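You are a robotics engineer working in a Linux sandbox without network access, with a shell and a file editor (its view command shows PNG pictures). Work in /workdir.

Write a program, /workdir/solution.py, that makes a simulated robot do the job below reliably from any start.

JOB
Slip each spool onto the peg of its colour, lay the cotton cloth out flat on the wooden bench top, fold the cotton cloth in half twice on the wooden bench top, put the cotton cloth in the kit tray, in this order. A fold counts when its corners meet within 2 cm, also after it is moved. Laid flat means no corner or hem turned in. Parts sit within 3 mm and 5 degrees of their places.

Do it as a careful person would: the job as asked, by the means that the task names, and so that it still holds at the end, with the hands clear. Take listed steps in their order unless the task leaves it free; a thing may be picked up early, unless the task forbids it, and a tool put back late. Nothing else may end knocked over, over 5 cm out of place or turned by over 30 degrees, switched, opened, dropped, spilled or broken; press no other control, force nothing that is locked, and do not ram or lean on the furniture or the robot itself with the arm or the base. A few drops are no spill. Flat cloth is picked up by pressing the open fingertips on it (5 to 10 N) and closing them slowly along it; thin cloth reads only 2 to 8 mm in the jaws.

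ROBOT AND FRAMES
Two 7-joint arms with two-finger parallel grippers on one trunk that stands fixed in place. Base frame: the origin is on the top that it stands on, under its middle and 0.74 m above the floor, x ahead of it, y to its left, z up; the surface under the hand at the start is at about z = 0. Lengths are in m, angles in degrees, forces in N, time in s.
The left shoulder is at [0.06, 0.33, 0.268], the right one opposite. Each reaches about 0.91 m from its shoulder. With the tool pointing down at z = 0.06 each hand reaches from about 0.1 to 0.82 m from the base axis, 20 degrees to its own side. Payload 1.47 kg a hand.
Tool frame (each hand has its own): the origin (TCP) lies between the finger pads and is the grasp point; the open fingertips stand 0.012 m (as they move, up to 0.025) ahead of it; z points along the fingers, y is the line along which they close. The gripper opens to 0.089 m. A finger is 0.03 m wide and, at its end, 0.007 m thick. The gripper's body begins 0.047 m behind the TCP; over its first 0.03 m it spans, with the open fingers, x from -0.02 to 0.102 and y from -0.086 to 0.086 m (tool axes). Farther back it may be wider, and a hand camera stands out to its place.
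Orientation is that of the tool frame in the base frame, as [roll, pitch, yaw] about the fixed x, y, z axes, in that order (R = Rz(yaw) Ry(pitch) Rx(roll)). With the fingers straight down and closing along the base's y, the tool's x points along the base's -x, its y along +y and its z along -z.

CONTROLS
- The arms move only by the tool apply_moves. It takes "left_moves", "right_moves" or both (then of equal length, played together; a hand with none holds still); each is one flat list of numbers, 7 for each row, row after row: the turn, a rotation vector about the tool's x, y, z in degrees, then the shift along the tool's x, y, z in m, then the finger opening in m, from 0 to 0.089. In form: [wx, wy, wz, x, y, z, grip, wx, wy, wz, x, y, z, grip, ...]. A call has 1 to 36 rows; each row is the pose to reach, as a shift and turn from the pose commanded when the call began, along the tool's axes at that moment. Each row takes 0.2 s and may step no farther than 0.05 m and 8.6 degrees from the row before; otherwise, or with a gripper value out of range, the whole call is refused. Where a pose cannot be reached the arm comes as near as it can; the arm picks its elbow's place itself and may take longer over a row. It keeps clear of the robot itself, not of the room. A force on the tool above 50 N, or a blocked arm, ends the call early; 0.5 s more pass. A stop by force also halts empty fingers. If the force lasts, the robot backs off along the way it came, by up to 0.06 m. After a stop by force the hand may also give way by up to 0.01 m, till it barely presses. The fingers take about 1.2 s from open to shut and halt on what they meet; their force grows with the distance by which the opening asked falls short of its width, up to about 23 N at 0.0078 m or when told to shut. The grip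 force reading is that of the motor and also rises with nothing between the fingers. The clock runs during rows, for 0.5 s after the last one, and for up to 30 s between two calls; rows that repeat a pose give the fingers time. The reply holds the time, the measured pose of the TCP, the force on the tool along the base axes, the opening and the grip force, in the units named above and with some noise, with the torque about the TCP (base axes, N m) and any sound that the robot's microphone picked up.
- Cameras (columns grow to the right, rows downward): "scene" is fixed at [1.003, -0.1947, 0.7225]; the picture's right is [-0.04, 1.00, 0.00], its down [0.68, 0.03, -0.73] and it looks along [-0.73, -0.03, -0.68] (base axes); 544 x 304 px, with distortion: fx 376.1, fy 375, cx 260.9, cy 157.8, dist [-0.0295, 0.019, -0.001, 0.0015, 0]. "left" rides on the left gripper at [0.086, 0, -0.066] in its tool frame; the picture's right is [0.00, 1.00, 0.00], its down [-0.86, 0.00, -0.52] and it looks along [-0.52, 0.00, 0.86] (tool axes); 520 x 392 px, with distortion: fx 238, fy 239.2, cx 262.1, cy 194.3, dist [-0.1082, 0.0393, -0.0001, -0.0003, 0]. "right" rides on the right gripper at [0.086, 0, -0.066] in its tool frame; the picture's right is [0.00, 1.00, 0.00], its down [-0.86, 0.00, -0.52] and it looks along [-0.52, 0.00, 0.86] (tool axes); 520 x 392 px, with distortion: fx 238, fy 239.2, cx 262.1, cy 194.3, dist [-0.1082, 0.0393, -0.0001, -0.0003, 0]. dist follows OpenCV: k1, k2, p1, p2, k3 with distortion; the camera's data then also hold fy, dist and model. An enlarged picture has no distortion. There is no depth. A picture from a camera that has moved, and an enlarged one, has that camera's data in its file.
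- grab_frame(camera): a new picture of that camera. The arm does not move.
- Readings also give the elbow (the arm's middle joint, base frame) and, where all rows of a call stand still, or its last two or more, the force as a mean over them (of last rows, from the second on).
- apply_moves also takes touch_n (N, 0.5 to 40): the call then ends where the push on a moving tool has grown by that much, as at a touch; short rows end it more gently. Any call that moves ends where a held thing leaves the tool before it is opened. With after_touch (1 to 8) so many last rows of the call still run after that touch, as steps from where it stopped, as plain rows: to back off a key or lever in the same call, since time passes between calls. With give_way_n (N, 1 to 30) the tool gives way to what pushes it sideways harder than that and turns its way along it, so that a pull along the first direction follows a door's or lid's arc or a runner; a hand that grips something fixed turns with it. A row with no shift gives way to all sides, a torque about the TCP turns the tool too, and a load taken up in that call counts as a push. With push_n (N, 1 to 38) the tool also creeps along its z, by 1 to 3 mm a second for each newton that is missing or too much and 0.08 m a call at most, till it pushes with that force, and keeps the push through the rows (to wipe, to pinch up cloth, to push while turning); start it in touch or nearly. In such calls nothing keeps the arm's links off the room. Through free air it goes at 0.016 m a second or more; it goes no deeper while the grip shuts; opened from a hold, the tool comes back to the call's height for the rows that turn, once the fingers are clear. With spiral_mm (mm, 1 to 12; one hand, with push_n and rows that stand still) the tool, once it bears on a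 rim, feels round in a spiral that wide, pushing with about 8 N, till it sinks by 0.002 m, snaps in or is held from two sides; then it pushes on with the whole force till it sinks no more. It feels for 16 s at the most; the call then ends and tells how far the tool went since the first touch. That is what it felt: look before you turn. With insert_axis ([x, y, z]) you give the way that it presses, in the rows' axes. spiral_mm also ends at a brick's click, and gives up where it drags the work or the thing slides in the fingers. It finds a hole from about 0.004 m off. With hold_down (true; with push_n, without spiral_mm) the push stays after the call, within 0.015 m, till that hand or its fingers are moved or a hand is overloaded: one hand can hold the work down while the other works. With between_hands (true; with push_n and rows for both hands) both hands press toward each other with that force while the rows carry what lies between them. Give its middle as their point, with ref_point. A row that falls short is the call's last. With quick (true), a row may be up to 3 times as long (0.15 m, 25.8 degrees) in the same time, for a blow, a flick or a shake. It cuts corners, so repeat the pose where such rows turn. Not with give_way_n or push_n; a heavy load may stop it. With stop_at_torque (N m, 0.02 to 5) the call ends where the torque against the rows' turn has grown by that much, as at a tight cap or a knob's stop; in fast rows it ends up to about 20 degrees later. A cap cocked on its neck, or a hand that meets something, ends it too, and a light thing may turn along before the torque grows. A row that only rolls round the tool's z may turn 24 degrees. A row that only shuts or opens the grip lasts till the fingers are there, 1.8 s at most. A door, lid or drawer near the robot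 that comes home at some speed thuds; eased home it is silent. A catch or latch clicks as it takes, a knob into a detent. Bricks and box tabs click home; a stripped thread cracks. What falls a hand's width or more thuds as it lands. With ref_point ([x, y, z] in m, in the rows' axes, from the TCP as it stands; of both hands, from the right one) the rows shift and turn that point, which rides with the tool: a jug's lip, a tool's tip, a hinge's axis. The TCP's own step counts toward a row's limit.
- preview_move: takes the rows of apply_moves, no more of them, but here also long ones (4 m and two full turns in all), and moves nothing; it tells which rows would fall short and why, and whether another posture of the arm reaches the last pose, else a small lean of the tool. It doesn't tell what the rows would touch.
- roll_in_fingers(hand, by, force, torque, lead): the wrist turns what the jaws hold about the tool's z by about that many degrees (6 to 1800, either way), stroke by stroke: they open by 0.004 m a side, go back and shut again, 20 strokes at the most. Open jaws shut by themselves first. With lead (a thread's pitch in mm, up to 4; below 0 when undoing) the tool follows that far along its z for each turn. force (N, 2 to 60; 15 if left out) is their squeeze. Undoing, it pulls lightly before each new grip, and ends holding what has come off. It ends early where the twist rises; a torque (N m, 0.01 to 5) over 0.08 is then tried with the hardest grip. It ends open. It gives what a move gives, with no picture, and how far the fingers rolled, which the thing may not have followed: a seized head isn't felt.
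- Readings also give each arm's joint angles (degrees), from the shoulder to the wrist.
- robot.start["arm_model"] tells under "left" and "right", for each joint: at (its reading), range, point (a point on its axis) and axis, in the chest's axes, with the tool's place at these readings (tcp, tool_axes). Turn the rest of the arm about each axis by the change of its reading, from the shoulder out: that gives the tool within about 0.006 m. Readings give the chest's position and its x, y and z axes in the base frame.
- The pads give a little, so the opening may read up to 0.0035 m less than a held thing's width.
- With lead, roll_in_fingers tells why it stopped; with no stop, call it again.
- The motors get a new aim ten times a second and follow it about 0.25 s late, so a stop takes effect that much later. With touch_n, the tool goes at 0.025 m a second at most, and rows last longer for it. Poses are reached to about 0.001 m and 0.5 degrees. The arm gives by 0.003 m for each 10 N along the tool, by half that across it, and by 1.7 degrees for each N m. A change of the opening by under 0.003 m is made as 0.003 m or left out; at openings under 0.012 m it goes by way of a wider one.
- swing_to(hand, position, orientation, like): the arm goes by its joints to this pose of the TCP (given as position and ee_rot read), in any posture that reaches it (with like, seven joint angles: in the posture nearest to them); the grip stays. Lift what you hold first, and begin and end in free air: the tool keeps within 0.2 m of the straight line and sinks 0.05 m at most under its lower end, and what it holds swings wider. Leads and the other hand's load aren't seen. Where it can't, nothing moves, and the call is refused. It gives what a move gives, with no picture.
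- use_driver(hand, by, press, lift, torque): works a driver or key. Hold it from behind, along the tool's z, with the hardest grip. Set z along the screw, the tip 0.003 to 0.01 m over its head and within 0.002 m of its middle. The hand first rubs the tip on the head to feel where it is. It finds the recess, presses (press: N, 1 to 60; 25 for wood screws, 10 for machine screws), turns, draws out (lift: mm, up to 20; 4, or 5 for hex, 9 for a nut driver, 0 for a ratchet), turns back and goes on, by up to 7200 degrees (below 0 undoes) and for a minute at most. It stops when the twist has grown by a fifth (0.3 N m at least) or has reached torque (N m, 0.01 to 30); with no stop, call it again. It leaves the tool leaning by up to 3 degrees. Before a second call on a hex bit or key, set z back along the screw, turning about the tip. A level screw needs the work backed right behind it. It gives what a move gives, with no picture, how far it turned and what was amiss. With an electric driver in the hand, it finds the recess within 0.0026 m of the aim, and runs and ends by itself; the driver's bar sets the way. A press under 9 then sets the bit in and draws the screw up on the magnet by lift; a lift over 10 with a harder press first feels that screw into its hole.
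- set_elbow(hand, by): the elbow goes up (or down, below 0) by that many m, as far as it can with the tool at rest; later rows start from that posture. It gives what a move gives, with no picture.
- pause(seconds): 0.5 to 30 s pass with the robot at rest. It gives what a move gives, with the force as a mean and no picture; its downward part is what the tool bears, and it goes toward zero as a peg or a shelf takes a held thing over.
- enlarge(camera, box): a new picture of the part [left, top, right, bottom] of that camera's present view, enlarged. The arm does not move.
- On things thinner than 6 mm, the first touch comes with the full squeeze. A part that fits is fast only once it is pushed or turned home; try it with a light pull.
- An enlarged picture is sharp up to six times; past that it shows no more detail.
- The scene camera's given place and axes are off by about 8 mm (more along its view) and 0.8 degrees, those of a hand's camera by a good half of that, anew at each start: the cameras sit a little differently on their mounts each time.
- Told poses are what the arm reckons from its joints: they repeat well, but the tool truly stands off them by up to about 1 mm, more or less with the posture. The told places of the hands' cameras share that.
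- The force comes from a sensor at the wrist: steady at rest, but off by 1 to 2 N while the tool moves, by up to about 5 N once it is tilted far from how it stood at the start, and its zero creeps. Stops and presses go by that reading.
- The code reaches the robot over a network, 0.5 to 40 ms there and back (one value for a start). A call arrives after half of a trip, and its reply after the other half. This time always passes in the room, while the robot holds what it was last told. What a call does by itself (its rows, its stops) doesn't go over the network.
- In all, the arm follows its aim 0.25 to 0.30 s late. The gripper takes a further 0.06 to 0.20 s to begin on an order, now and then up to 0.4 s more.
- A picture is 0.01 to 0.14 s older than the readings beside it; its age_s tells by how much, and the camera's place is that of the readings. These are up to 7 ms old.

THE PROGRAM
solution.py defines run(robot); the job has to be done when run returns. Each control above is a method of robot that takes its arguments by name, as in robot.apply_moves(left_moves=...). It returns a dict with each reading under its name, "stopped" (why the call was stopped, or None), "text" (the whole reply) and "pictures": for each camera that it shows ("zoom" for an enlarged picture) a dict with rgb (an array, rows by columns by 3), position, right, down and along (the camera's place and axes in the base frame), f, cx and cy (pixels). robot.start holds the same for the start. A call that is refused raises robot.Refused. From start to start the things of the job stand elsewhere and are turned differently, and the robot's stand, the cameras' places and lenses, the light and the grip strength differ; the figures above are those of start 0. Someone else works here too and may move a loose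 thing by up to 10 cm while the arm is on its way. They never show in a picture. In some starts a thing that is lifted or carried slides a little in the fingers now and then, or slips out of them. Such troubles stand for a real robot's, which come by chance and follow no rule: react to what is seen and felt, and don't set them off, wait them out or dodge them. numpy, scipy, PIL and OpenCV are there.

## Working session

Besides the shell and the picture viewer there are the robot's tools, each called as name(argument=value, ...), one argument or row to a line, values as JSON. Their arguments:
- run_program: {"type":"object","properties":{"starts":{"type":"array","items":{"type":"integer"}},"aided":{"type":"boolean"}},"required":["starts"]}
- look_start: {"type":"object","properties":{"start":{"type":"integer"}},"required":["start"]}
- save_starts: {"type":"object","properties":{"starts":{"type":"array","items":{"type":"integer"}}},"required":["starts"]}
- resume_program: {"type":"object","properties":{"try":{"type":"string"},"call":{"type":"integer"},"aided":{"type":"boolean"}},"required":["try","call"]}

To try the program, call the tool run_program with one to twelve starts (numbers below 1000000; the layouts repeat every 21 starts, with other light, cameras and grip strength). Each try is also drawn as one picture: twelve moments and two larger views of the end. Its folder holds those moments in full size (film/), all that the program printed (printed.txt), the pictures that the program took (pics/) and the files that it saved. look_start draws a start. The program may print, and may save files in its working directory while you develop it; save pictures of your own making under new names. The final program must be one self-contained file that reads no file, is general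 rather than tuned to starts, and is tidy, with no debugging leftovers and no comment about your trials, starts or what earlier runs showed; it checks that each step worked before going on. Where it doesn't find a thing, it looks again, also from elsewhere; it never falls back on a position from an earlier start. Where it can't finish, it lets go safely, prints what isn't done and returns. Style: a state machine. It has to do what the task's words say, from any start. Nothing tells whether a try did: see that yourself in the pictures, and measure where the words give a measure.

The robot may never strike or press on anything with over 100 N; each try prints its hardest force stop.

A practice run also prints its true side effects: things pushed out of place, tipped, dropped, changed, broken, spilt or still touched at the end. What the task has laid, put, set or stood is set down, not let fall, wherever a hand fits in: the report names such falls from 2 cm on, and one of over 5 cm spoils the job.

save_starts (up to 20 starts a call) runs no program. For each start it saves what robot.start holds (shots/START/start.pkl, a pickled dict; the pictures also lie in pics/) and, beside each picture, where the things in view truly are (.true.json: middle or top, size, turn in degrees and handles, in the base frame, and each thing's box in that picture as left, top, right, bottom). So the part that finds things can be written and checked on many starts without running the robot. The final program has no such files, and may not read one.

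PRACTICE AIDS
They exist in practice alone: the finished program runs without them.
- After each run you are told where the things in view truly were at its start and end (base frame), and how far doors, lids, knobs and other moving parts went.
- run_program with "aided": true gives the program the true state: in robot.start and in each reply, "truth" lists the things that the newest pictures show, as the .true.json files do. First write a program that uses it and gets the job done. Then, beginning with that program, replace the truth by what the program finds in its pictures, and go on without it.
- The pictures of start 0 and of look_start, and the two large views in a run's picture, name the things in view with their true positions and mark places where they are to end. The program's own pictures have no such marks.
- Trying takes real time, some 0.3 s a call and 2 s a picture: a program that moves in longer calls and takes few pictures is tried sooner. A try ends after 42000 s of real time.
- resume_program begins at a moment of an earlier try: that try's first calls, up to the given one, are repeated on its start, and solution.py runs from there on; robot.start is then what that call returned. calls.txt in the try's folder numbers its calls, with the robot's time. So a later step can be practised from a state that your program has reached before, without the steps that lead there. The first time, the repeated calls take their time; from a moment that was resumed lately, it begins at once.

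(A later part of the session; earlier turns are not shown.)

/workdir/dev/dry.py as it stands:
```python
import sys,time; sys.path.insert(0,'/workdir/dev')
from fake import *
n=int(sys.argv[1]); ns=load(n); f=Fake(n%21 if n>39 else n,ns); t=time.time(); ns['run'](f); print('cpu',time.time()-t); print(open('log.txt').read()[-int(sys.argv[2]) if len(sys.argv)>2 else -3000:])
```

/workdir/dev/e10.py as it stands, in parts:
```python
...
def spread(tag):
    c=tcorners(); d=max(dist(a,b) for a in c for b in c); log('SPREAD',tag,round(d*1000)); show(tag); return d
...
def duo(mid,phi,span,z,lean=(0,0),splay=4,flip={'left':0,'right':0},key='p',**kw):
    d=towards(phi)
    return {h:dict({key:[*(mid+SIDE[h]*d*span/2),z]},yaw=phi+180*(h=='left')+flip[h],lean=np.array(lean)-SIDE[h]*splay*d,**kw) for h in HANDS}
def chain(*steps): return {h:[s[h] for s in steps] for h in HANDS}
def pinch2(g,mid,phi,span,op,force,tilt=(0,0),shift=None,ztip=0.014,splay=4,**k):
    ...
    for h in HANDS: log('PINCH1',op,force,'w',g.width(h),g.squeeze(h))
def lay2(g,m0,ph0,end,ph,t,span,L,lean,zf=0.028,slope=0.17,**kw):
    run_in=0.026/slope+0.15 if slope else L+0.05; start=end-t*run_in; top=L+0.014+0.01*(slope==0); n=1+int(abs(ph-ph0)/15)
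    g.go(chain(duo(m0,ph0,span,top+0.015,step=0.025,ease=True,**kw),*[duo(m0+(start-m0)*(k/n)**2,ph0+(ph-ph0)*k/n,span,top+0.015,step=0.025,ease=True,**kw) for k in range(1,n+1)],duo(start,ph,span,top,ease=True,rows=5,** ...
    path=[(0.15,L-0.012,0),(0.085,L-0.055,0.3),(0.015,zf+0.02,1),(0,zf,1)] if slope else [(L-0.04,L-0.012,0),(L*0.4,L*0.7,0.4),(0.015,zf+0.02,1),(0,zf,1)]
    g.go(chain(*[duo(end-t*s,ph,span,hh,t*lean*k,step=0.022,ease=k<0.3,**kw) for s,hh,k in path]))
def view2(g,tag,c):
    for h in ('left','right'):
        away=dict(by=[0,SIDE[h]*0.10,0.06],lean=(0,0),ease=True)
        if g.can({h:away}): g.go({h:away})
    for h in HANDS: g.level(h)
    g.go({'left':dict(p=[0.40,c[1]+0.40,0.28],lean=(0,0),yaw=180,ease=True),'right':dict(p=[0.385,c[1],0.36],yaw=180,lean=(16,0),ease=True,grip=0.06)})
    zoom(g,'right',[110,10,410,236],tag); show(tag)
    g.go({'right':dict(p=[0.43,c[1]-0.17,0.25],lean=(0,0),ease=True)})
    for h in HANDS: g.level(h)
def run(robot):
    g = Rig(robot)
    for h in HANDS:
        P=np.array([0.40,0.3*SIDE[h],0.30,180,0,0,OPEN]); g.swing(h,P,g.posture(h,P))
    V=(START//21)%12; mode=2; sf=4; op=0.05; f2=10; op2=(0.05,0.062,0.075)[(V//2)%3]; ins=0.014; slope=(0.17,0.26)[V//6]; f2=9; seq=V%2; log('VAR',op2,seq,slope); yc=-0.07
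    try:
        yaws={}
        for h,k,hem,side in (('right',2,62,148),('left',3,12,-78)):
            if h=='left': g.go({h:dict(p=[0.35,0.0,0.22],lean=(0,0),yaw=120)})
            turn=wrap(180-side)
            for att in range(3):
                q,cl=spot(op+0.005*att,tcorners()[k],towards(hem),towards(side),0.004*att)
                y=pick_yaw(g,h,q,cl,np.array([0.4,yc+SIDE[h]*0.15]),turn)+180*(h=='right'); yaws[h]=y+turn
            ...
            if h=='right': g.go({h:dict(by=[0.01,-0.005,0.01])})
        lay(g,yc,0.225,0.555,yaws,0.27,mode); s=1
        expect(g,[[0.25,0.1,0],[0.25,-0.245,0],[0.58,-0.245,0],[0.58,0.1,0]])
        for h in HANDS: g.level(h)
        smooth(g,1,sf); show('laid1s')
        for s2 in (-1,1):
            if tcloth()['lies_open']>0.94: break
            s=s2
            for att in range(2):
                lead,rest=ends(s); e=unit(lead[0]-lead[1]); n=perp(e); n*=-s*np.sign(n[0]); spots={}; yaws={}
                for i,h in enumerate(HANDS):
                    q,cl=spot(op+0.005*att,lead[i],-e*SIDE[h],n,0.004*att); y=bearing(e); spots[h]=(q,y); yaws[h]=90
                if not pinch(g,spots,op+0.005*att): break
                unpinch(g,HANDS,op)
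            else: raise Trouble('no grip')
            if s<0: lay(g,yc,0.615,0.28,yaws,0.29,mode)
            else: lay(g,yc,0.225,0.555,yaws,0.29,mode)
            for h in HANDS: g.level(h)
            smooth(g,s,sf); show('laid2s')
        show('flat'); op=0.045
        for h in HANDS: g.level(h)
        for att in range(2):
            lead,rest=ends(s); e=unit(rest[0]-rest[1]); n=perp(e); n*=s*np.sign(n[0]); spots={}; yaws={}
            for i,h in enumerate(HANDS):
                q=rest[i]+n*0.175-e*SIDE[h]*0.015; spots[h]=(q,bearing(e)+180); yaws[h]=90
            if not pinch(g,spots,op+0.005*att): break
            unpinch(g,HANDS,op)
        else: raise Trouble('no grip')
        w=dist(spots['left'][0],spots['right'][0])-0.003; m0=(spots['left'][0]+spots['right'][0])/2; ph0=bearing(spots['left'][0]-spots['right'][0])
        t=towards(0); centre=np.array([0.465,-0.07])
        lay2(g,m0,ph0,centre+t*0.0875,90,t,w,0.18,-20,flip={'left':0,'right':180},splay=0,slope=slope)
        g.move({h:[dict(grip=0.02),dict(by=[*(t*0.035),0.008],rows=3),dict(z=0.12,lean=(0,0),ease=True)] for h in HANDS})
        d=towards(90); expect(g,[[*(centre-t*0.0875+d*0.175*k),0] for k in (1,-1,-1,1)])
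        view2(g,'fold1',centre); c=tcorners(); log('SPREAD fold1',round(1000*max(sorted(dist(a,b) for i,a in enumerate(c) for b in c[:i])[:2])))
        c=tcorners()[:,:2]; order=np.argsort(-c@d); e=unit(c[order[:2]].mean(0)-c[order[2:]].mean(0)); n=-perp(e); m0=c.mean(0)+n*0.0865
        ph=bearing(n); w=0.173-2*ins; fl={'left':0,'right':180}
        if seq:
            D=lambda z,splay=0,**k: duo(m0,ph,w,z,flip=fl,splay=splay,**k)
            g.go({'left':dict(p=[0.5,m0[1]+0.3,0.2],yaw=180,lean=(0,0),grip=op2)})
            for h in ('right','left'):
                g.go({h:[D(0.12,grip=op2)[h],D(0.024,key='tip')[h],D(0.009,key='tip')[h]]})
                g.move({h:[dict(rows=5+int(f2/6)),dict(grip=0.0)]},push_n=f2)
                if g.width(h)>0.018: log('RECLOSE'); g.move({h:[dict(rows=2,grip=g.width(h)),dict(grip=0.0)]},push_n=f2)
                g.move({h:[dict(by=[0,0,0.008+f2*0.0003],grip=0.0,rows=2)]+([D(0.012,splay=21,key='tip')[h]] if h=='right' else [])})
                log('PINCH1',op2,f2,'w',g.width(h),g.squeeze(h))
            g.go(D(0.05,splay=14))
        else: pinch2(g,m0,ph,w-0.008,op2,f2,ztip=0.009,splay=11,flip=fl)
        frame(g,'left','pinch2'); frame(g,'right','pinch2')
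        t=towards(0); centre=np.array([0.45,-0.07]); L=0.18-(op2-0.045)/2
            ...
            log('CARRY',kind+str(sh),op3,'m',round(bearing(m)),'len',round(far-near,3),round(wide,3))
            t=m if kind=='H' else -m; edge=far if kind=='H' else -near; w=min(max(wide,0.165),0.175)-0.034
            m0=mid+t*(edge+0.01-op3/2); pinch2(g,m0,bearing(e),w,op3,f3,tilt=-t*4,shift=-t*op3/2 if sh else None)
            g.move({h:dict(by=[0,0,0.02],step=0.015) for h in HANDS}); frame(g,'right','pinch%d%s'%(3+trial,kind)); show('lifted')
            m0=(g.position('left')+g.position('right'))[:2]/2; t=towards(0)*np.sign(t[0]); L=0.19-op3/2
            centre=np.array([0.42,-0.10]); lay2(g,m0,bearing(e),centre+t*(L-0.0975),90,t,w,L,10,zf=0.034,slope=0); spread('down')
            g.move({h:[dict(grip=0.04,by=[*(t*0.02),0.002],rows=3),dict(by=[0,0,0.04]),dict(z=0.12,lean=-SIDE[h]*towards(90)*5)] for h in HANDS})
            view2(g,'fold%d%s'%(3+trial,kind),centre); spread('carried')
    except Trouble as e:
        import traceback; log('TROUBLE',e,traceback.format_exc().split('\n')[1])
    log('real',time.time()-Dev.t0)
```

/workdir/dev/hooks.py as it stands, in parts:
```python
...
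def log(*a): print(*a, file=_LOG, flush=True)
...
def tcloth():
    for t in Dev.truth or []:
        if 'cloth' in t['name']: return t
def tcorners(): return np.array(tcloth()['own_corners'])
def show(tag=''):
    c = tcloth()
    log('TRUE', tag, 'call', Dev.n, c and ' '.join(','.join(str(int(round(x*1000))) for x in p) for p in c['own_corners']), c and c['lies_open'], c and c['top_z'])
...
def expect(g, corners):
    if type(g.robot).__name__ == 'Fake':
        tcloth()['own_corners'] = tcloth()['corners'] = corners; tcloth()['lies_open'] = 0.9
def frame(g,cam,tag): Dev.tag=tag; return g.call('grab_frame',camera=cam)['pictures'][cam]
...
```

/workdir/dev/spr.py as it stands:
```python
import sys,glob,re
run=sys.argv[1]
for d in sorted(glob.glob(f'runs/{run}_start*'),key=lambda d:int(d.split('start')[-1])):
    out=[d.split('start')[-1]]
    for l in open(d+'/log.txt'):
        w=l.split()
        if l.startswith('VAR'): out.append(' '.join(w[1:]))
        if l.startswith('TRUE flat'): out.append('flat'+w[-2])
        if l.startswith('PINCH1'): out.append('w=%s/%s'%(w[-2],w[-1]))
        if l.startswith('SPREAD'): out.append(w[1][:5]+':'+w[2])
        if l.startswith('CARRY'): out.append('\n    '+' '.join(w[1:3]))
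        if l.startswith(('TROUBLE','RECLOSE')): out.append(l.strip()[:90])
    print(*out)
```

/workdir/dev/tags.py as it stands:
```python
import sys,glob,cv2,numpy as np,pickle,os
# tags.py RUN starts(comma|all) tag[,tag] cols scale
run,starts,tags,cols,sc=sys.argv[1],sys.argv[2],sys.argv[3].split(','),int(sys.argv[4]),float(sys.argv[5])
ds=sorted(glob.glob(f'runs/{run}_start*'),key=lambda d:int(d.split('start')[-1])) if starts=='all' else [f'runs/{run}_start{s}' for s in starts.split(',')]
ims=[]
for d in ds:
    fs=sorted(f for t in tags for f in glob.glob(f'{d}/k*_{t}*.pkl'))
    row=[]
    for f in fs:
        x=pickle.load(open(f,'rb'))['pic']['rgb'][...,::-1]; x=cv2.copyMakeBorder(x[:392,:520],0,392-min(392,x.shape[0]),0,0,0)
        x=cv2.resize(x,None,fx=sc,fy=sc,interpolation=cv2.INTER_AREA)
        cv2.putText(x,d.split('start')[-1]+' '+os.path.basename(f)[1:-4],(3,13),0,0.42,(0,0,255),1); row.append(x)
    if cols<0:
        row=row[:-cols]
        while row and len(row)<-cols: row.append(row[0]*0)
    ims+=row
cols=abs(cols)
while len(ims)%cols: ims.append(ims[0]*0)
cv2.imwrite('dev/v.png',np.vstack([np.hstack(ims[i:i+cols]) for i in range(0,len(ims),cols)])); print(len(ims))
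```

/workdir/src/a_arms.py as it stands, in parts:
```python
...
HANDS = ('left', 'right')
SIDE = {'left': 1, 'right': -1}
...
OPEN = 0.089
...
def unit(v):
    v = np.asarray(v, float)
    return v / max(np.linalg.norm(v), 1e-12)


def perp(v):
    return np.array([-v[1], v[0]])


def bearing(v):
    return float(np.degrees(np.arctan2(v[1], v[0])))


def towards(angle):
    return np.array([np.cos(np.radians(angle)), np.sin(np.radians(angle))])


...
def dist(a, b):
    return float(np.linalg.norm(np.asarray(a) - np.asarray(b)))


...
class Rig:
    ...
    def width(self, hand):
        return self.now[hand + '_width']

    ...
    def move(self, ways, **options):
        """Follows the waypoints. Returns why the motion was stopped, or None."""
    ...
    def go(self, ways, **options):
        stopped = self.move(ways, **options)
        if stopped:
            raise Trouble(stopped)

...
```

View /workdir/dev/v.png

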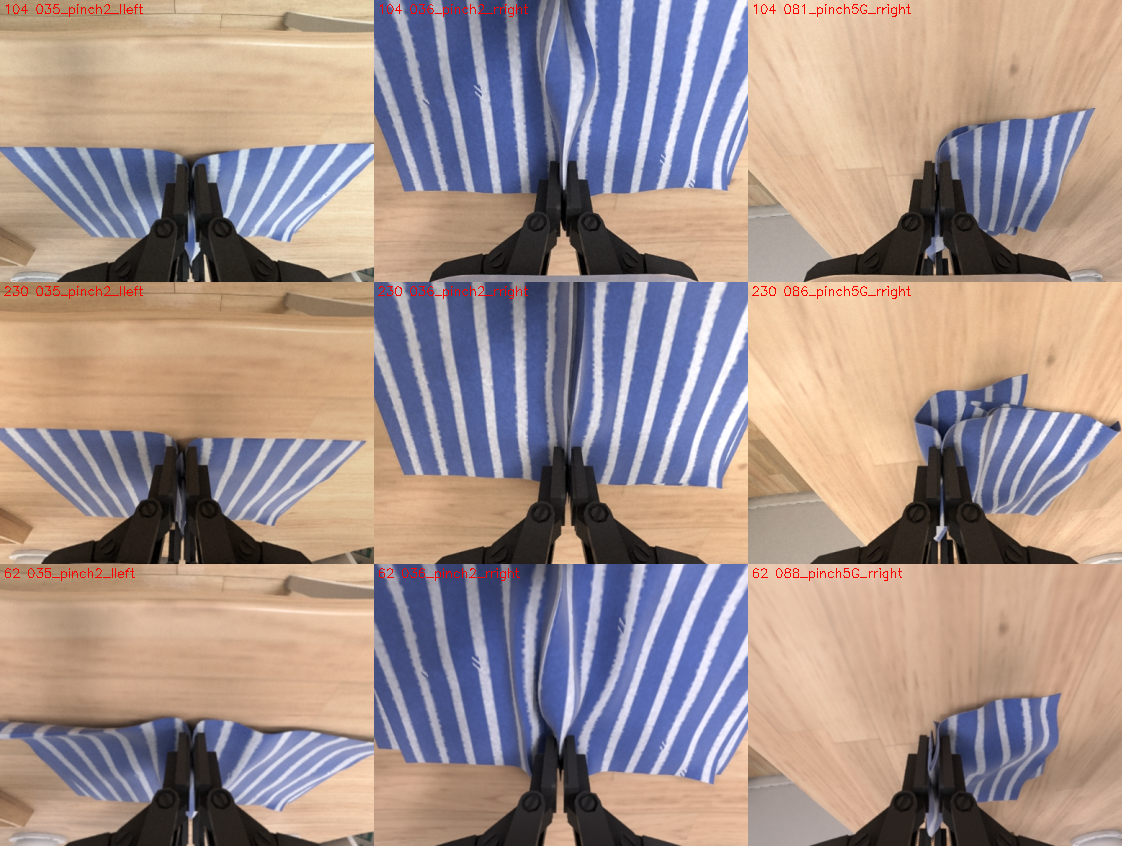

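```bash
cd /workdir
python3 - <<'E'
s=open('dev/e10.py').read()
a=s.index('def lay2'); b=s.index('def view2')
s=s[:a]+'''def lay2(g,m0,ph0,end,ph,t,span,hang,lean,zf=0.028,slope=0.26,**kw):
    z0=hang+0.0245; run_in=hang-0.01+0.027/slope; start=end-t*run_in; top=z0+0.015; n=1+int(abs(ph-ph0)/15)
    g.go(chain(duo(m0,ph0,span,top+0.015,step=0.025,ease=True,**kw),*[duo(m0+(start-m0)*(k/n)**2,ph0+(ph-ph0)*k/n,span,top+0.015,step=0.025,ease=True,**kw) for k in range(1,n+1)],duo(start,ph,span,top,ease=True,rows=5,**kw))); show('hanging')
    path=[(hang-0.01,z0-0.012,0),(0.55*hang,0.0245+0.65*hang,0.3),(0.015,zf+0.02,1),(0,zf,1)]
    g.go(chain(*[duo(end-t*s,ph,span,hh,t*lean*k,step=0.022,ease=k<0.3,**kw) for s,hh,k in path]))
'''+s[b:]
s=s.replace("op2=(0.05,0.062,0.075)[(V//2)%3]; ins=0.014; slope=(0.17,0.12)[V//6]","XX").replace("op2=(0.05,0.062,0.075)[(V//2)%3]; ins=0.014; slope=(0.17,0.26)[V//6]; f2=9; seq=V%2; log('VAR',op2,seq,slope)","op2=(0.075,0.085)[V%2]; ins=0.014; slope=0.26; f2=9; rel=(V//2)%3; log('VAR',op2,rel)")
s=s.replace("lay2(g,m0,ph0,centre+t*0.0875,90,t,w,0.18,-20,","lay2(g,m0,ph0,centre+t*0.0875,90,t,w,0.155,-20,")
s=s.replace("view2(g,'fold1',centre); c=tcorners()","show('fold1'); c=tcorners()")
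a=s.index('        if seq:'); b=s.index('    except Trouble')
s=s[:a]+'''        for att in range(2):
            pinch2(g,m0,ph,w-0.008,op2,f2,ztip=0.009,splay=11,flip=fl)
            if g.width('right')>0.0027 or type(robot).__name__=='Fake' or att: break
            g.move(duo(m0,ph,w-0.008,0.006,key='tip',splay=11,flip=fl))
            g.move({h:[dict(rows=3),dict(grip=0.089,rows=3)] for h in HANDS},push_n=3)
            g.move(duo(m0,ph,w+0.02,0.12,splay=13,flip=fl)); op2=0.089; show('again')
        t=towards(0); centre=np.array([0.45,-0.07]); ph2=90
        ln=(-20,-30,-20)[rel]
        lay2(g,m0,ph,centre+t*(0.0875-op2/2+0.02),90,t,w-0.002,0.175-op2/2,ln,zf=0.031,splay=13,slope=slope,flip=fl); spread('down')
        def release(t,ph,rel):
            out=lambda h: dict(z=0.12,lean=-SIDE[h]*towards(ph)*14)
            if rel==0: g.move({h:[dict(grip=0.025),dict(by=[*(t*0.05),0.008],rows=4),out(h)] for h in HANDS})
            if rel==1: g.move({h:[dict(by=[0,0,0.004]),dict(grip=0.05,by=[*(t*0.024),0.008],rows=4),dict(by=[*(t*0.04),0.004],rows=4),out(h)] for h in HANDS})
            if rel==2: g.move({h:[dict(by=[0,0,0.004]),dict(grip=0.05,by=[*(t*0.024),0.004],rows=4),dict(by=[*(t*0.05),0.0],rows=5),out(h)] for h in HANDS})
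        release(t,90,rel)
        expect(g,[[*(centre+towards(90)*0.0875*a+t*0.0875*b),0] for a,b in ((1,1),(1,-1),(-1,-1),(-1,1))])
        view2(g,'fold2',centre); spread('fold2')
        for trial in range(3):
            op3=(0.05,0.065,0.08)[(V+trial)%3]; tl=(2,5)[(V//6+trial)%2]; f3=8
            c=np.array(tcloth()['corners'])[:,:2]; mid=c.mean(0); dirs=[unit(c[(i+1)%4]-c[i]) for i in range(4)]
            a=np.radians([bearing(d)-ph2 for d in dirs]); th=np.degrees(np.angle(np.exp(4j*a).sum()))/4
            e=towards(ph2+th); t=-perp(e)
            front=c[np.argsort(c@t)[2:]]; front=front[np.argsort(front@e)]
            wide=dist(*front); w=min(max(wide,0.168),0.178)-0.036
            log('CARRY','G%d'%tl,op3,'t',round(bearing(t)),'wide',round(wide,3),'skew',round(bearing(front[1]-front[0])-bearing(e)))
            m0=front.mean(0)+t*(0.012-op3/2); pinch2(g,m0,bearing(e),w,op3,f3,tilt=-t*tl,shift=-t*op3/2,splay=11,flip=fl)
            g.move({h:dict(by=[0,0,0.02],step=0.015) for h in HANDS}); frame(g,'right','pinch%d'%(3+trial)); show('lifted')
            m0=m0-t*op3/2; ph2=(65,90,65)[trial]; t=towards(ph2-90); hang=0.175-(op3-0.012)
            centre=np.array([0.44,-0.08]); lay2(g,m0,bearing(e),centre+t*(hang-0.0875),ph2,t,w+0.006,hang,(10,0,-10)[(V//3+trial)%3],zf=0.034,splay=13,flip=fl); spread('down')
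            release(t,ph2,2)
            expect(g,[[*(centre+towards(ph2)*0.0875*a+t*0.0875*b),0] for a,b in ((1,1),(1,-1),(-1,-1),(-1,1))])
            view2(g,'fold%d'%(3+trial),centre); spread('carried')
'''+s[b:]
open('dev/e11.py','w').write(s)
E
cat src/a_arms.py dev/hooks.py dev/e11.py > solution.py && for s in 20 41 62 104 146 188 251; do python3 dev/dry.py $s 500 | grep -E "WHY|TROUBLE|real"; done
```

```text
real 1.4064865112304688
real 1.355238676071167
real 1.5165793895721436
real 1.475651741027832
real 1.9035179615020752
real 2.352815866470337
real 1.8506221771240234
```

run_program(
  starts=[20,41,62,83,104,125,146,167,188,209,230,251],
  aided=true,
)

```text
start 20: the program ran to its end; ended at 205 s after 80 calls; force stops 0; side effects: none; picture: runs/016_start20/film.png
truly, at the start (base frame, m): twine spool middle [0.507, 0.232, 0.027], turned 170.0 degrees; twine spool middle [0.514, 0.332, 0.027], turned 170.0 degrees; twine spool middle [0.38, 0.264, 0.027], turned 170.0 degrees; twine spool middle [0.422, 0.358, 0.027], turned 170.0 degrees; cotton cloth middle [0.284, -0.3, 0.026], its own corners [[0.187, -0.368, 0.001], [0.284, -0.344, 0.02], [0.389, -0.386, 0.002], [0.233, -0.181, 0.001]], 28% lying open; wooden bench top top [0.218, 0.18, 0.0], turned 90.0 degrees; kit tray top [0.458, 0.3, 0.006], turned -10.0 degrees; kit tray middle [0.463, 0.331, 0.025], turned -10.0 degrees
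truly, at the end (base frame, m): twine spool middle [0.507, 0.232, 0.027], turned 170.0 degrees; twine spool middle [0.514, 0.332, 0.027], turned 170.0 degrees; twine spool middle [0.38, 0.264, 0.027], turned 170.0 degrees; twine spool middle [0.422, 0.358, 0.027], turned 170.0 degrees; cotton cloth middle [0.423, -0.076, 0.008], its own corners [[0.317, -0.123, 0.002], [0.391, -0.12, 0.001], [0.304, -0.108, 0.001], [0.308, -0.1, 0.002]], 24% lying open; wooden bench top top [0.218, 0.18, 0.0], turned 90.0 degrees; kit tray top [0.458, 0.3, 0.006], turned -10.0 degrees; kit tray middle [0.463, 0.331, 0.025], turned -10.0 degrees

start 41: the program ran to its end; ended at 215 s after 80 calls; force stops 0; side effects: none; picture: runs/016_start41/film.png
truly, at the start (base frame, m): twine spool middle [0.507, 0.232, 0.027], turned 170.0 degrees; twine spool middle [0.514, 0.332, 0.027], turned 170.0 degrees; twine spool middle [0.38, 0.264, 0.027], turned 170.0 degrees; twine spool middle [0.422, 0.358, 0.027], turned 170.0 degrees; cotton cloth middle [0.284, -0.3, 0.026], its own corners [[0.187, -0.368, 0.001], [0.284, -0.344, 0.02], [0.389, -0.386, 0.002], [0.233, -0.181, 0.001]], 28% lying open; wooden bench top top [0.218, 0.18, 0.0], turned 90.0 degrees; kit tray top [0.458, 0.3, 0.006], turned -10.0 degrees; kit tray middle [0.463, 0.331, 0.025], turned -10.0 degrees
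truly, at the end (base frame, m): twine spool middle [0.507, 0.232, 0.027], turned 170.0 degrees; twine spool middle [0.514, 0.332, 0.027], turned 170.0 degrees; twine spool middle [0.38, 0.264, 0.027], turned 170.0 degrees; twine spool middle [0.422, 0.358, 0.027], turned 170.0 degrees; cotton cloth middle [0.446, -0.079, 0.008], its own corners [[0.379, -0.196, 0.001], [0.382, -0.046, 0.001], [0.334, -0.078, 0.001], [0.332, -0.128, 0.001]], 27% lying open; wooden bench top top [0.218, 0.18, 0.0], turned 90.0 degrees; kit tray top [0.458, 0.3, 0.006], turned -10.0 degrees; kit tray middle [0.463, 0.331, 0.025], turned -10.0 degrees

start 62: the program ran to its end; ended at 211 s after 80 calls; force stops 0; side effects: none; picture: runs/016_start62/film.png
truly, at the start (base frame, m): twine spool middle [0.507, 0.232, 0.027], turned 170.0 degrees; twine spool middle [0.514, 0.332, 0.027], turned 170.0 degrees; twine spool middle [0.38, 0.264, 0.027], turned 170.0 degrees; twine spool middle [0.422, 0.358, 0.027], turned 170.0 degrees; cotton cloth middle [0.284, -0.3, 0.026], its own corners [[0.187, -0.368, 0.001], [0.284, -0.344, 0.02], [0.389, -0.386, 0.002], [0.233, -0.181, 0.001]], 28% lying open; wooden bench top top [0.218, 0.18, 0.0], turned 90.0 degrees; kit tray top [0.458, 0.3, 0.006], turned -10.0 degrees; kit tray middle [0.463, 0.331, 0.025], turned -10.0 degrees
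truly, at the end (base frame, m): twine spool middle [0.507, 0.232, 0.027], turned 170.0 degrees; twine spool middle [0.514, 0.332, 0.027], turned 170.0 degrees; twine spool middle [0.38, 0.264, 0.027], turned 170.0 degrees; twine spool middle [0.422, 0.358, 0.027], turned 170.0 degrees; cotton cloth middle [0.429, -0.057, 0.006], its own corners [[0.347, -0.105, 0.002], [0.296, -0.1, 0.001], [0.318, 0.024, 0.001], [0.332, -0.014, 0.008]], 30% lying open; wooden bench top top [0.218, 0.18, 0.0], turned 90.0 degrees; kit tray top [0.458, 0.3, 0.006], turned -10.0 degrees; kit tray middle [0.463, 0.331, 0.025], turned -10.0 degrees

start 83: the program ran to its end; ended at 185 s after 67 calls; force stops 0; side effects: none; picture: runs/016_start83/film.png
truly, at the start (base frame, m): twine spool middle [0.507, 0.232, 0.027], turned 170.0 degrees; twine spool middle [0.514, 0.332, 0.027], turned 170.0 degrees; twine spool middle [0.38, 0.264, 0.027], turned 170.0 degrees; twine spool middle [0.422, 0.358, 0.027], turned 170.0 degrees; cotton cloth middle [0.284, -0.3, 0.026], its own corners [[0.187, -0.368, 0.001], [0.284, -0.344, 0.02], [0.389, -0.386, 0.002], [0.233, -0.181, 0.001]], 28% lying open; wooden bench top top [0.218, 0.18, 0.0], turned 90.0 degrees; kit tray top [0.458, 0.3, 0.006], turned -10.0 degrees; kit tray middle [0.463, 0.331, 0.025], turned -10.0 degrees
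truly, at the end (base frame, m): twine spool middle [0.507, 0.232, 0.027], turned 170.0 degrees; twine spool middle [0.514, 0.332, 0.027], turned 170.0 degrees; twine spool middle [0.38, 0.264, 0.027], turned 170.0 degrees; twine spool middle [0.422, 0.358, 0.027], turned 170.0 degrees; cotton cloth middle [0.423, -0.061, 0.008], its own corners [[0.379, -0.185, 0.001], [0.327, -0.117, 0.001], [0.32, -0.093, 0.001], [0.291, -0.053, 0.001]], 30% lying open; wooden bench top top [0.218, 0.18, 0.0], turned 90.0 degrees; kit tray top [0.458, 0.3, 0.006], turned -10.0 degrees; kit tray middle [0.463, 0.331, 0.025], turned -10.0 degrees

start 104: the program ran to its end; ended at 154 s after 53 calls; force stops 0; side effects: none; picture: runs/016_start104/film.png
truly, at the start (base frame, m): twine spool middle [0.507, 0.232, 0.027], turned 170.0 degrees; twine spool middle [0.514, 0.332, 0.027], turned 170.0 degrees; twine spool middle [0.38, 0.264, 0.027], turned 170.0 degrees; twine spool middle [0.422, 0.358, 0.027], turned 170.0 degrees; cotton cloth middle [0.284, -0.3, 0.026], its own corners [[0.187, -0.368, 0.001], [0.284, -0.344, 0.02], [0.389, -0.386, 0.002], [0.233, -0.181, 0.001]], 28% lying open; wooden bench top top [0.218, 0.18, 0.0], turned 90.0 degrees; kit tray top [0.458, 0.3, 0.006], turned -10.0 degrees; kit tray middle [0.463, 0.331, 0.025], turned -10.0 degrees
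truly, at the end (base frame, m): twine spool middle [0.507, 0.232, 0.027], turned 170.0 degrees; twine spool middle [0.514, 0.332, 0.027], turned 170.0 degrees; twine spool middle [0.38, 0.264, 0.027], turned 170.0 degrees; twine spool middle [0.422, 0.358, 0.027], turned 170.0 degrees; cotton cloth middle [0.44, -0.066, 0.006], its own corners [[0.34, -0.097, 0.017], [0.341, -0.078, 0.001], [0.321, -0.098, 0.012], [0.33, -0.029, 0.001]], 26% lying open; wooden bench top top [0.218, 0.18, 0.0], turned 90.0 degrees; kit tray top [0.458, 0.3, 0.006], turned -10.0 degrees; kit tray middle [0.463, 0.331, 0.025], turned -10.0 degrees

start 125: the program ran to its end; ended at 218 s after 80 calls; force stops 0; side effects: none; picture: runs/016_start125/film.png
truly, at the start (base frame, m): twine spool middle [0.507, 0.232, 0.027], turned 170.0 degrees; twine spool middle [0.514, 0.332, 0.027], turned 170.0 degrees; twine spool middle [0.38, 0.264, 0.027], turned 170.0 degrees; twine spool middle [0.422, 0.358, 0.027], turned 170.0 degrees; cotton cloth middle [0.284, -0.3, 0.026], its own corners [[0.187, -0.368, 0.001], [0.284, -0.344, 0.02], [0.389, -0.386, 0.002], [0.233, -0.181, 0.001]], 28% lying open; wooden bench top top [0.218, 0.18, 0.0], turned 90.0 degrees; kit tray top [0.458, 0.3, 0.006], turned -10.0 degrees; kit tray middle [0.463, 0.331, 0.025], turned -10.0 degrees
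truly, at the end (base frame, m): twine spool middle [0.507, 0.232, 0.027], turned 170.0 degrees; twine spool middle [0.514, 0.332, 0.027], turned 170.0 degrees; twine spool middle [0.38, 0.264, 0.027], turned 170.0 degrees; twine spool middle [0.422, 0.358, 0.027], turned 170.0 degrees; cotton cloth middle [0.479, -0.078, 0.007], its own corners [[0.376, -0.142, 0.001], [0.415, -0.048, 0.001], [0.374, -0.043, 0.001], [0.363, -0.046, 0.011]], 27% lying open; wooden bench top top [0.218, 0.18, 0.0], turned 90.0 degrees; kit tray top [0.458, 0.3, 0.006], turned -10.0 degrees; kit tray middle [0.463, 0.331, 0.025], turned -10.0 degrees

start 146: the program ran to its end; ended at 145 s after 40 calls; force stops 0; side effects: kit cloth is still touched; picture: runs/016_start146/film.png
truly, at the start (base frame, m): twine spool middle [0.507, 0.232, 0.027], turned 170.0 degrees; twine spool middle [0.514, 0.332, 0.027], turned 170.0 degrees; twine spool middle [0.38, 0.264, 0.027], turned 170.0 degrees; twine spool middle [0.422, 0.358, 0.027], turned 170.0 degrees; cotton cloth middle [0.284, -0.3, 0.026], its own corners [[0.187, -0.368, 0.001], [0.284, -0.344, 0.02], [0.389, -0.386, 0.002], [0.233, -0.181, 0.001]], 28% lying open; wooden bench top top [0.218, 0.18, 0.0], turned 90.0 degrees; kit tray top [0.458, 0.3, 0.006], turned -10.0 degrees; kit tray middle [0.463, 0.331, 0.025], turned -10.0 degrees
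truly, at the end (base frame, m): twine spool middle [0.507, 0.232, 0.027], turned 170.0 degrees; twine spool middle [0.514, 0.332, 0.027], turned 170.0 degrees; twine spool middle [0.38, 0.264, 0.027], turned 170.0 degrees; twine spool middle [0.422, 0.358, 0.027], turned 170.0 degrees; cotton cloth middle [0.302, -0.081, 0.104], its own corners [[0.283, -0.151, 0.027], [0.316, -0.174, 0.032], [0.308, -0.182, 0.026], [0.292, -0.156, 0.024]], 8% lying open; wooden bench top top [0.218, 0.18, 0.0], turned 90.0 degrees; kit tray top [0.458, 0.3, 0.006], turned -10.0 degrees; kit tray middle [0.463, 0.331, 0.025], turned -10.0 degrees

start 167: the program ran to its end; ended at 154 s after 53 calls; force stops 0; side effects: none; picture: runs/016_start167/film.png
truly, at the start (base frame, m): twine spool middle [0.507, 0.232, 0.027], turned 170.0 degrees; twine spool middle [0.514, 0.332, 0.027], turned 170.0 degrees; twine spool middle [0.38, 0.264, 0.027], turned 170.0 degrees; twine spool middle [0.422, 0.358, 0.027], turned 170.0 degrees; cotton cloth middle [0.284, -0.3, 0.026], its own corners [[0.187, -0.368, 0.001], [0.284, -0.344, 0.02], [0.389, -0.386, 0.002], [0.233, -0.181, 0.001]], 28% lying open; wooden bench top top [0.218, 0.18, 0.0], turned 90.0 degrees; kit tray top [0.458, 0.3, 0.006], turned -10.0 degrees; kit tray middle [0.463, 0.331, 0.025], turned -10.0 degrees
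truly, at the end (base frame, m): twine spool middle [0.507, 0.232, 0.027], turned 170.0 degrees; twine spool middle [0.514, 0.332, 0.027], turned 170.0 degrees; twine spool middle [0.38, 0.264, 0.027], turned 170.0 degrees; twine spool middle [0.422, 0.358, 0.027], turned 170.0 degrees; cotton cloth middle [0.418, -0.041, 0.004], its own corners [[0.308, -0.095, 0.001], [0.31, -0.081, 0.001], [0.293, 0.0, 0.001], [0.304, 0.011, 0.001]], 31% lying open; wooden bench top top [0.218, 0.18, 0.0], turned 90.0 degrees; kit tray top [0.458, 0.3, 0.006], turned -10.0 degrees; kit tray middle [0.463, 0.331, 0.025], turned -10.0 degrees

start 188: the program ran to its end; ended at 123 s after 39 calls; force stops 0; side effects: none; picture: runs/016_start188/film.png
truly, at the start (base frame, m): twine spool middle [0.507, 0.232, 0.027], turned 170.0 degrees; twine spool middle [0.514, 0.332, 0.027], turned 170.0 degrees; twine spool middle [0.38, 0.264, 0.027], turned 170.0 degrees; twine spool middle [0.422, 0.358, 0.027], turned 170.0 degrees; cotton cloth middle [0.284, -0.3, 0.026], its own corners [[0.187, -0.368, 0.001], [0.284, -0.344, 0.02], [0.389, -0.386, 0.002], [0.233, -0.181, 0.001]], 28% lying open; wooden bench top top [0.218, 0.18, 0.0], turned 90.0 degrees; kit tray top [0.458, 0.3, 0.006], turned -10.0 degrees; kit tray middle [0.463, 0.331, 0.025], turned -10.0 degrees
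truly, at the end (base frame, m): twine spool middle [0.507, 0.232, 0.027], turned 170.0 degrees; twine spool middle [0.514, 0.332, 0.027], turned 170.0 degrees; twine spool middle [0.38, 0.264, 0.027], turned 170.0 degrees; twine spool middle [0.422, 0.358, 0.027], turned 170.0 degrees; cotton cloth middle [0.447, -0.071, 0.004], its own corners [[0.366, -0.162, 0.001], [0.381, -0.155, 0.001], [0.349, -0.142, 0.001], [0.347, -0.142, 0.002]], 26% lying open; wooden bench top top [0.218, 0.18, 0.0], turned 90.0 degrees; kit tray top [0.458, 0.3, 0.006], turned -10.0 degrees; kit tray middle [0.463, 0.331, 0.025], turned -10.0 degrees

start 209: the program ran to its end; ended at 187 s after 67 calls; force stops 0; side effects: none; picture: runs/016_start209/film.png
truly, at the start (base frame, m): twine spool middle [0.507, 0.232, 0.027], turned 170.0 degrees; twine spool middle [0.514, 0.332, 0.027], turned 170.0 degrees; twine spool middle [0.38, 0.264, 0.027], turned 170.0 degrees; twine spool middle [0.422, 0.358, 0.027], turned 170.0 degrees; cotton cloth middle [0.284, -0.3, 0.026], its own corners [[0.187, -0.368, 0.001], [0.284, -0.344, 0.02], [0.389, -0.386, 0.002], [0.233, -0.181, 0.001]], 28% lying open; wooden bench top top [0.218, 0.18, 0.0], turned 90.0 degrees; kit tray top [0.458, 0.3, 0.006], turned -10.0 degrees; kit tray middle [0.463, 0.331, 0.025], turned -10.0 degrees
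truly, at the end (base frame, m): twine spool middle [0.507, 0.232, 0.027], turned 170.0 degrees; twine spool middle [0.514, 0.332, 0.027], turned 170.0 degrees; twine spool middle [0.38, 0.264, 0.027], turned 170.0 degrees; twine spool middle [0.422, 0.358, 0.027], turned 170.0 degrees; cotton cloth middle [0.421, -0.061, 0.009], its own corners [[0.364, -0.183, 0.001], [0.393, -0.128, 0.001], [0.362, -0.094, 0.001], [0.29, -0.03, 0.001]], 30% lying open; wooden bench top top [0.218, 0.18, 0.0], turned 90.0 degrees; kit tray top [0.458, 0.3, 0.006], turned -10.0 degrees; kit tray middle [0.463, 0.331, 0.025], turned -10.0 degrees

start 230: the program ran to its end; ended at 212 s after 80 calls; force stops 0; side effects: none; picture: runs/016_start230/film.png
truly, at the start (base frame, m): twine spool middle [0.507, 0.232, 0.027], turned 170.0 degrees; twine spool middle [0.514, 0.332, 0.027], turned 170.0 degrees; twine spool middle [0.38, 0.264, 0.027], turned 170.0 degrees; twine spool middle [0.422, 0.358, 0.027], turned 170.0 degrees; cotton cloth middle [0.284, -0.3, 0.026], its own corners [[0.187, -0.368, 0.001], [0.284, -0.344, 0.02], [0.389, -0.386, 0.002], [0.233, -0.181, 0.001]], 28% lying open; wooden bench top top [0.218, 0.18, 0.0], turned 90.0 degrees; kit tray top [0.458, 0.3, 0.006], turned -10.0 degrees; kit tray middle [0.463, 0.331, 0.025], turned -10.0 degrees
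truly, at the end (base frame, m): twine spool middle [0.507, 0.232, 0.027], turned 170.0 degrees; twine spool middle [0.514, 0.332, 0.027], turned 170.0 degrees; twine spool middle [0.38, 0.264, 0.027], turned 170.0 degrees; twine spool middle [0.422, 0.358, 0.027], turned 170.0 degrees; cotton cloth middle [0.444, -0.084, 0.005], its own corners [[0.363, -0.173, 0.001], [0.348, -0.093, 0.001], [0.323, -0.116, 0.001], [0.338, -0.124, 0.002]], 29% lying open; wooden bench top top [0.218, 0.18, 0.0], turned 90.0 degrees; kit tray top [0.458, 0.3, 0.006], turned -10.0 degrees; kit tray middle [0.463, 0.331, 0.025], turned -10.0 degrees

start 251: the program ran to its end; ended at 219 s after 82 calls; force stops 0; side effects: none; picture: runs/016_start251/film.png
truly, at the start (base frame, m): twine spool middle [0.507, 0.232, 0.027], turned 170.0 degrees; twine spool middle [0.514, 0.332, 0.027], turned 170.0 degrees; twine spool middle [0.38, 0.264, 0.027], turned 170.0 degrees; twine spool middle [0.422, 0.358, 0.027], turned 170.0 degrees; cotton cloth middle [0.284, -0.3, 0.026], its own corners [[0.187, -0.368, 0.001], [0.284, -0.344, 0.02], [0.389, -0.386, 0.002], [0.233, -0.181, 0.001]], 28% lying open; kit tray top [0.458, 0.3, 0.006], turned -10.0 degrees; kit tray middle [0.463, 0.331, 0.025], turned -10.0 degrees
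truly, at the end (base frame, m): twine spool middle [0.507, 0.232, 0.027], turned 170.0 degrees; twine spool middle [0.514, 0.332, 0.027], turned 170.0 degrees; twine spool middle [0.38, 0.264, 0.027], turned 170.0 degrees; twine spool middle [0.422, 0.358, 0.027], turned 170.0 degrees; cotton cloth middle [0.433, -0.07, 0.005], its own corners [[0.368, -0.176, 0.001], [0.389, -0.024, 0.001], [0.3, -0.118, 0.001], [0.346, -0.107, 0.003]], 32% lying open; wooden bench top top [0.218, 0.18, 0.0], turned 90.0 degrees; kit tray top [0.458, 0.3, 0.006], turned -10.0 degrees; kit tray middle [0.463, 0.331, 0.025], turned -10.0 degrees
```

```bash
cd /workdir && python3 dev/spr.py 016; grep -h WHY runs/016*/log.txt | cut -c1-170; python3 dev/tags.py 016 all fold2,fold3 6 0.38
```

```text
20 0.075 0 flat0.99 fold1:15 w=0.0027/27.5 w=0.0036/27.7 down:94 fold2:94 
    G2 0.05 w=0.0027/27.6 w=0.0044/12.3 down:92 carri:82 
    G5 0.065 w=0.0032/28.6 w=0.0041/27.9 down:80 carri:80 
    G2 0.08 w=0.0044/27.3 w=0.016/24.7 down:88 carri:88
41 0.085 0 flat0.99 fold1:18 w=0.0027/27.8 w=0.0035/4.6 down:60 fold2:59 
    G2 0.065 w=0.0049/28.0 w=0.0032/7.7 down:99 carri:95 
    G5 0.08 w=0.0097/25.1 w=0.0051/20.3 down:110 carri:122 
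    G2 0.05 w=0.0059/19.4 w=0.0043/5.4 down:145 carri:150
62 0.075 1 flat0.99 fold1:17 w=0.0032/28.4 w=0.0032/8.9 down:27 fold2:26 
    G2 0.08 w=0.0041/27.9 w=0.0053/20.6 down:33 carri:37 
    G5 0.05 w=0.0024/28.1 w=0.0133/23.3 down:128 carri:128 
    G2 0.065 w=0.008/24.1 w=0.0024/28.7 down:143 carri:132
83 0.085 1 flat0.98 fold1:11 w=0.0039/8.4 w=0.0032/10.3 down:74 fold2:72 
    G2 0.05 w=0.0037/26.8 w=0.0023/5.0 down:121 carri:119 
    G5 0.065 w=0.0055/4.8 w=0.0028/6.6 down:163 carri:159 
    G2 0.08 TROUBLE no safe path   File "solution.py", line 558, in run
104 0.075 2 flat0.99 fold1:15 w=0.0032/27.8 w=0.0035/5.5 down:32 fold2:32 
    G2 0.065 w=0.0053/18.7 w=0.0024/27.6 down:75 carri:71 
    G5 0.08 TROUBLE no safe path   File "solution.py", line 558, in run
125 0.085 2 flat0.99 fold1:14 w=0.0029/28.4 w=0.0032/9.2 down:50 fold2:49 
    G2 0.08 w=0.0144/27.7 w=0.0067/5.8 down:54 carri:74 
    G5 0.05 w=0.0056/20.7 w=0.0024/3.6 down:96 carri:95 
    G2 0.065 w=0.0136/27.4 w=0.0029/27.4 down:106 carri:102
146 0.075 0 flat0.96 fold1:12 w=0.0032/27.7 w=0.0035/4.4 TROUBLE stopped in row 23 (right hand): the arm was blocked (forearm on something outside)
167 0.085 0 flat0.98 fold1:14 w=0.0031/21.7 w=0.0029/21.8 down:46 fold2:47 
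    G5 0.065 w=0.0029/21.5 w=0.0139/21.1 down:105 carri:106 
    G2 0.08 TROUBLE no safe path   File "solution.py", line 558, in run
188 0.075 1 flat0.98 fold1:14 w=0.0043/22.2 w=0.0031/8.8 down:35 fold2:36 
    G5 0.08 TROUBLE no safe path   File "solution.py", line 558, in run
209 0.085 1 flat0.99 fold1:15 w=0.0029/28.0 w=0.0092/24.5 down:109 fold2:112 
    G5 0.05 w=0.0123/22.9 w=0.004/10.0 down:150 carri:147 
    G2 0.065 w=0.0032/27.3 w=0.0036/3.2 down:170 carri:170 
    G5 0.08 TROUBLE no safe path   File "solution.py", line 558, in run
230 0.075 2 flat0.98 fold1:13 w=0.0029/27.9 w=0.0035/8.4 down:32 fold2:31 
    G5 0.065 w=0.0102/24.0 w=0.0032/28.0 down:39 carri:70 
    G2 0.08 w=0.0038/27.2 w=0.0051/5.1 down:64 carri:65 
    G5 0.05 w=0.0058/18.5 w=0.0061/21.0 down:72 carri:81
251 0.085 2 flat0.98 fold1:17 w=0.0043/4.8 w=0.0033/26.3 down:31 fold2:31 
    G5 0.08 w=0.0053/26.8 w=0.0026/27.5 down:94 carri:84 
    G2 0.05 w=0.0017/26.9 w=0.0043/16.1 down:74 carri:74 
    G5 0.065 w=0.0023/27.0 w=0.004/27.1 down:159 carri:153
WHY ('gap', np.float64(-0.0), 'arms', np.float64(-0.0), [19, 20], 'wall', [np.float64(0.165), np.float64(0.165)], [[0.49, -0.03, 0.05], [0.41, -0.14, 0.05]])
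WHY ('gap', np.float64(-0.0), 'arms', np.float64(-0.0), [19, 20], 'wall', [np.float64(0.165), np.float64(0.165)], [[0.47, -0.01, 0.04], [0.4, -0.13, 0.04]])
WHY ('gap', np.float64(-0.0), 'arms', np.float64(-0.0), [19, 20], 'wall', [np.float64(0.165), np.float64(0.165)], [[0.47, -0.0, 0.05], [0.47, -0.14, 0.05]])
WHY ('gap', np.float64(-0.0), 'arms', np.float64(-0.0), [19, 20], 'wall', [np.float64(0.165), np.float64(0.165)], [[0.44, -0.03, 0.05], [0.46, -0.16, 0.05]])
WHY ('gap', np.float64(-0.0), 'arms', np.float64(-0.0), [19, 20], 'wall', [np.float64(0.165), np.float64(0.165)], [[0.46, -0.0, 0.04], [0.43, -0.13, 0.04]])
24
```

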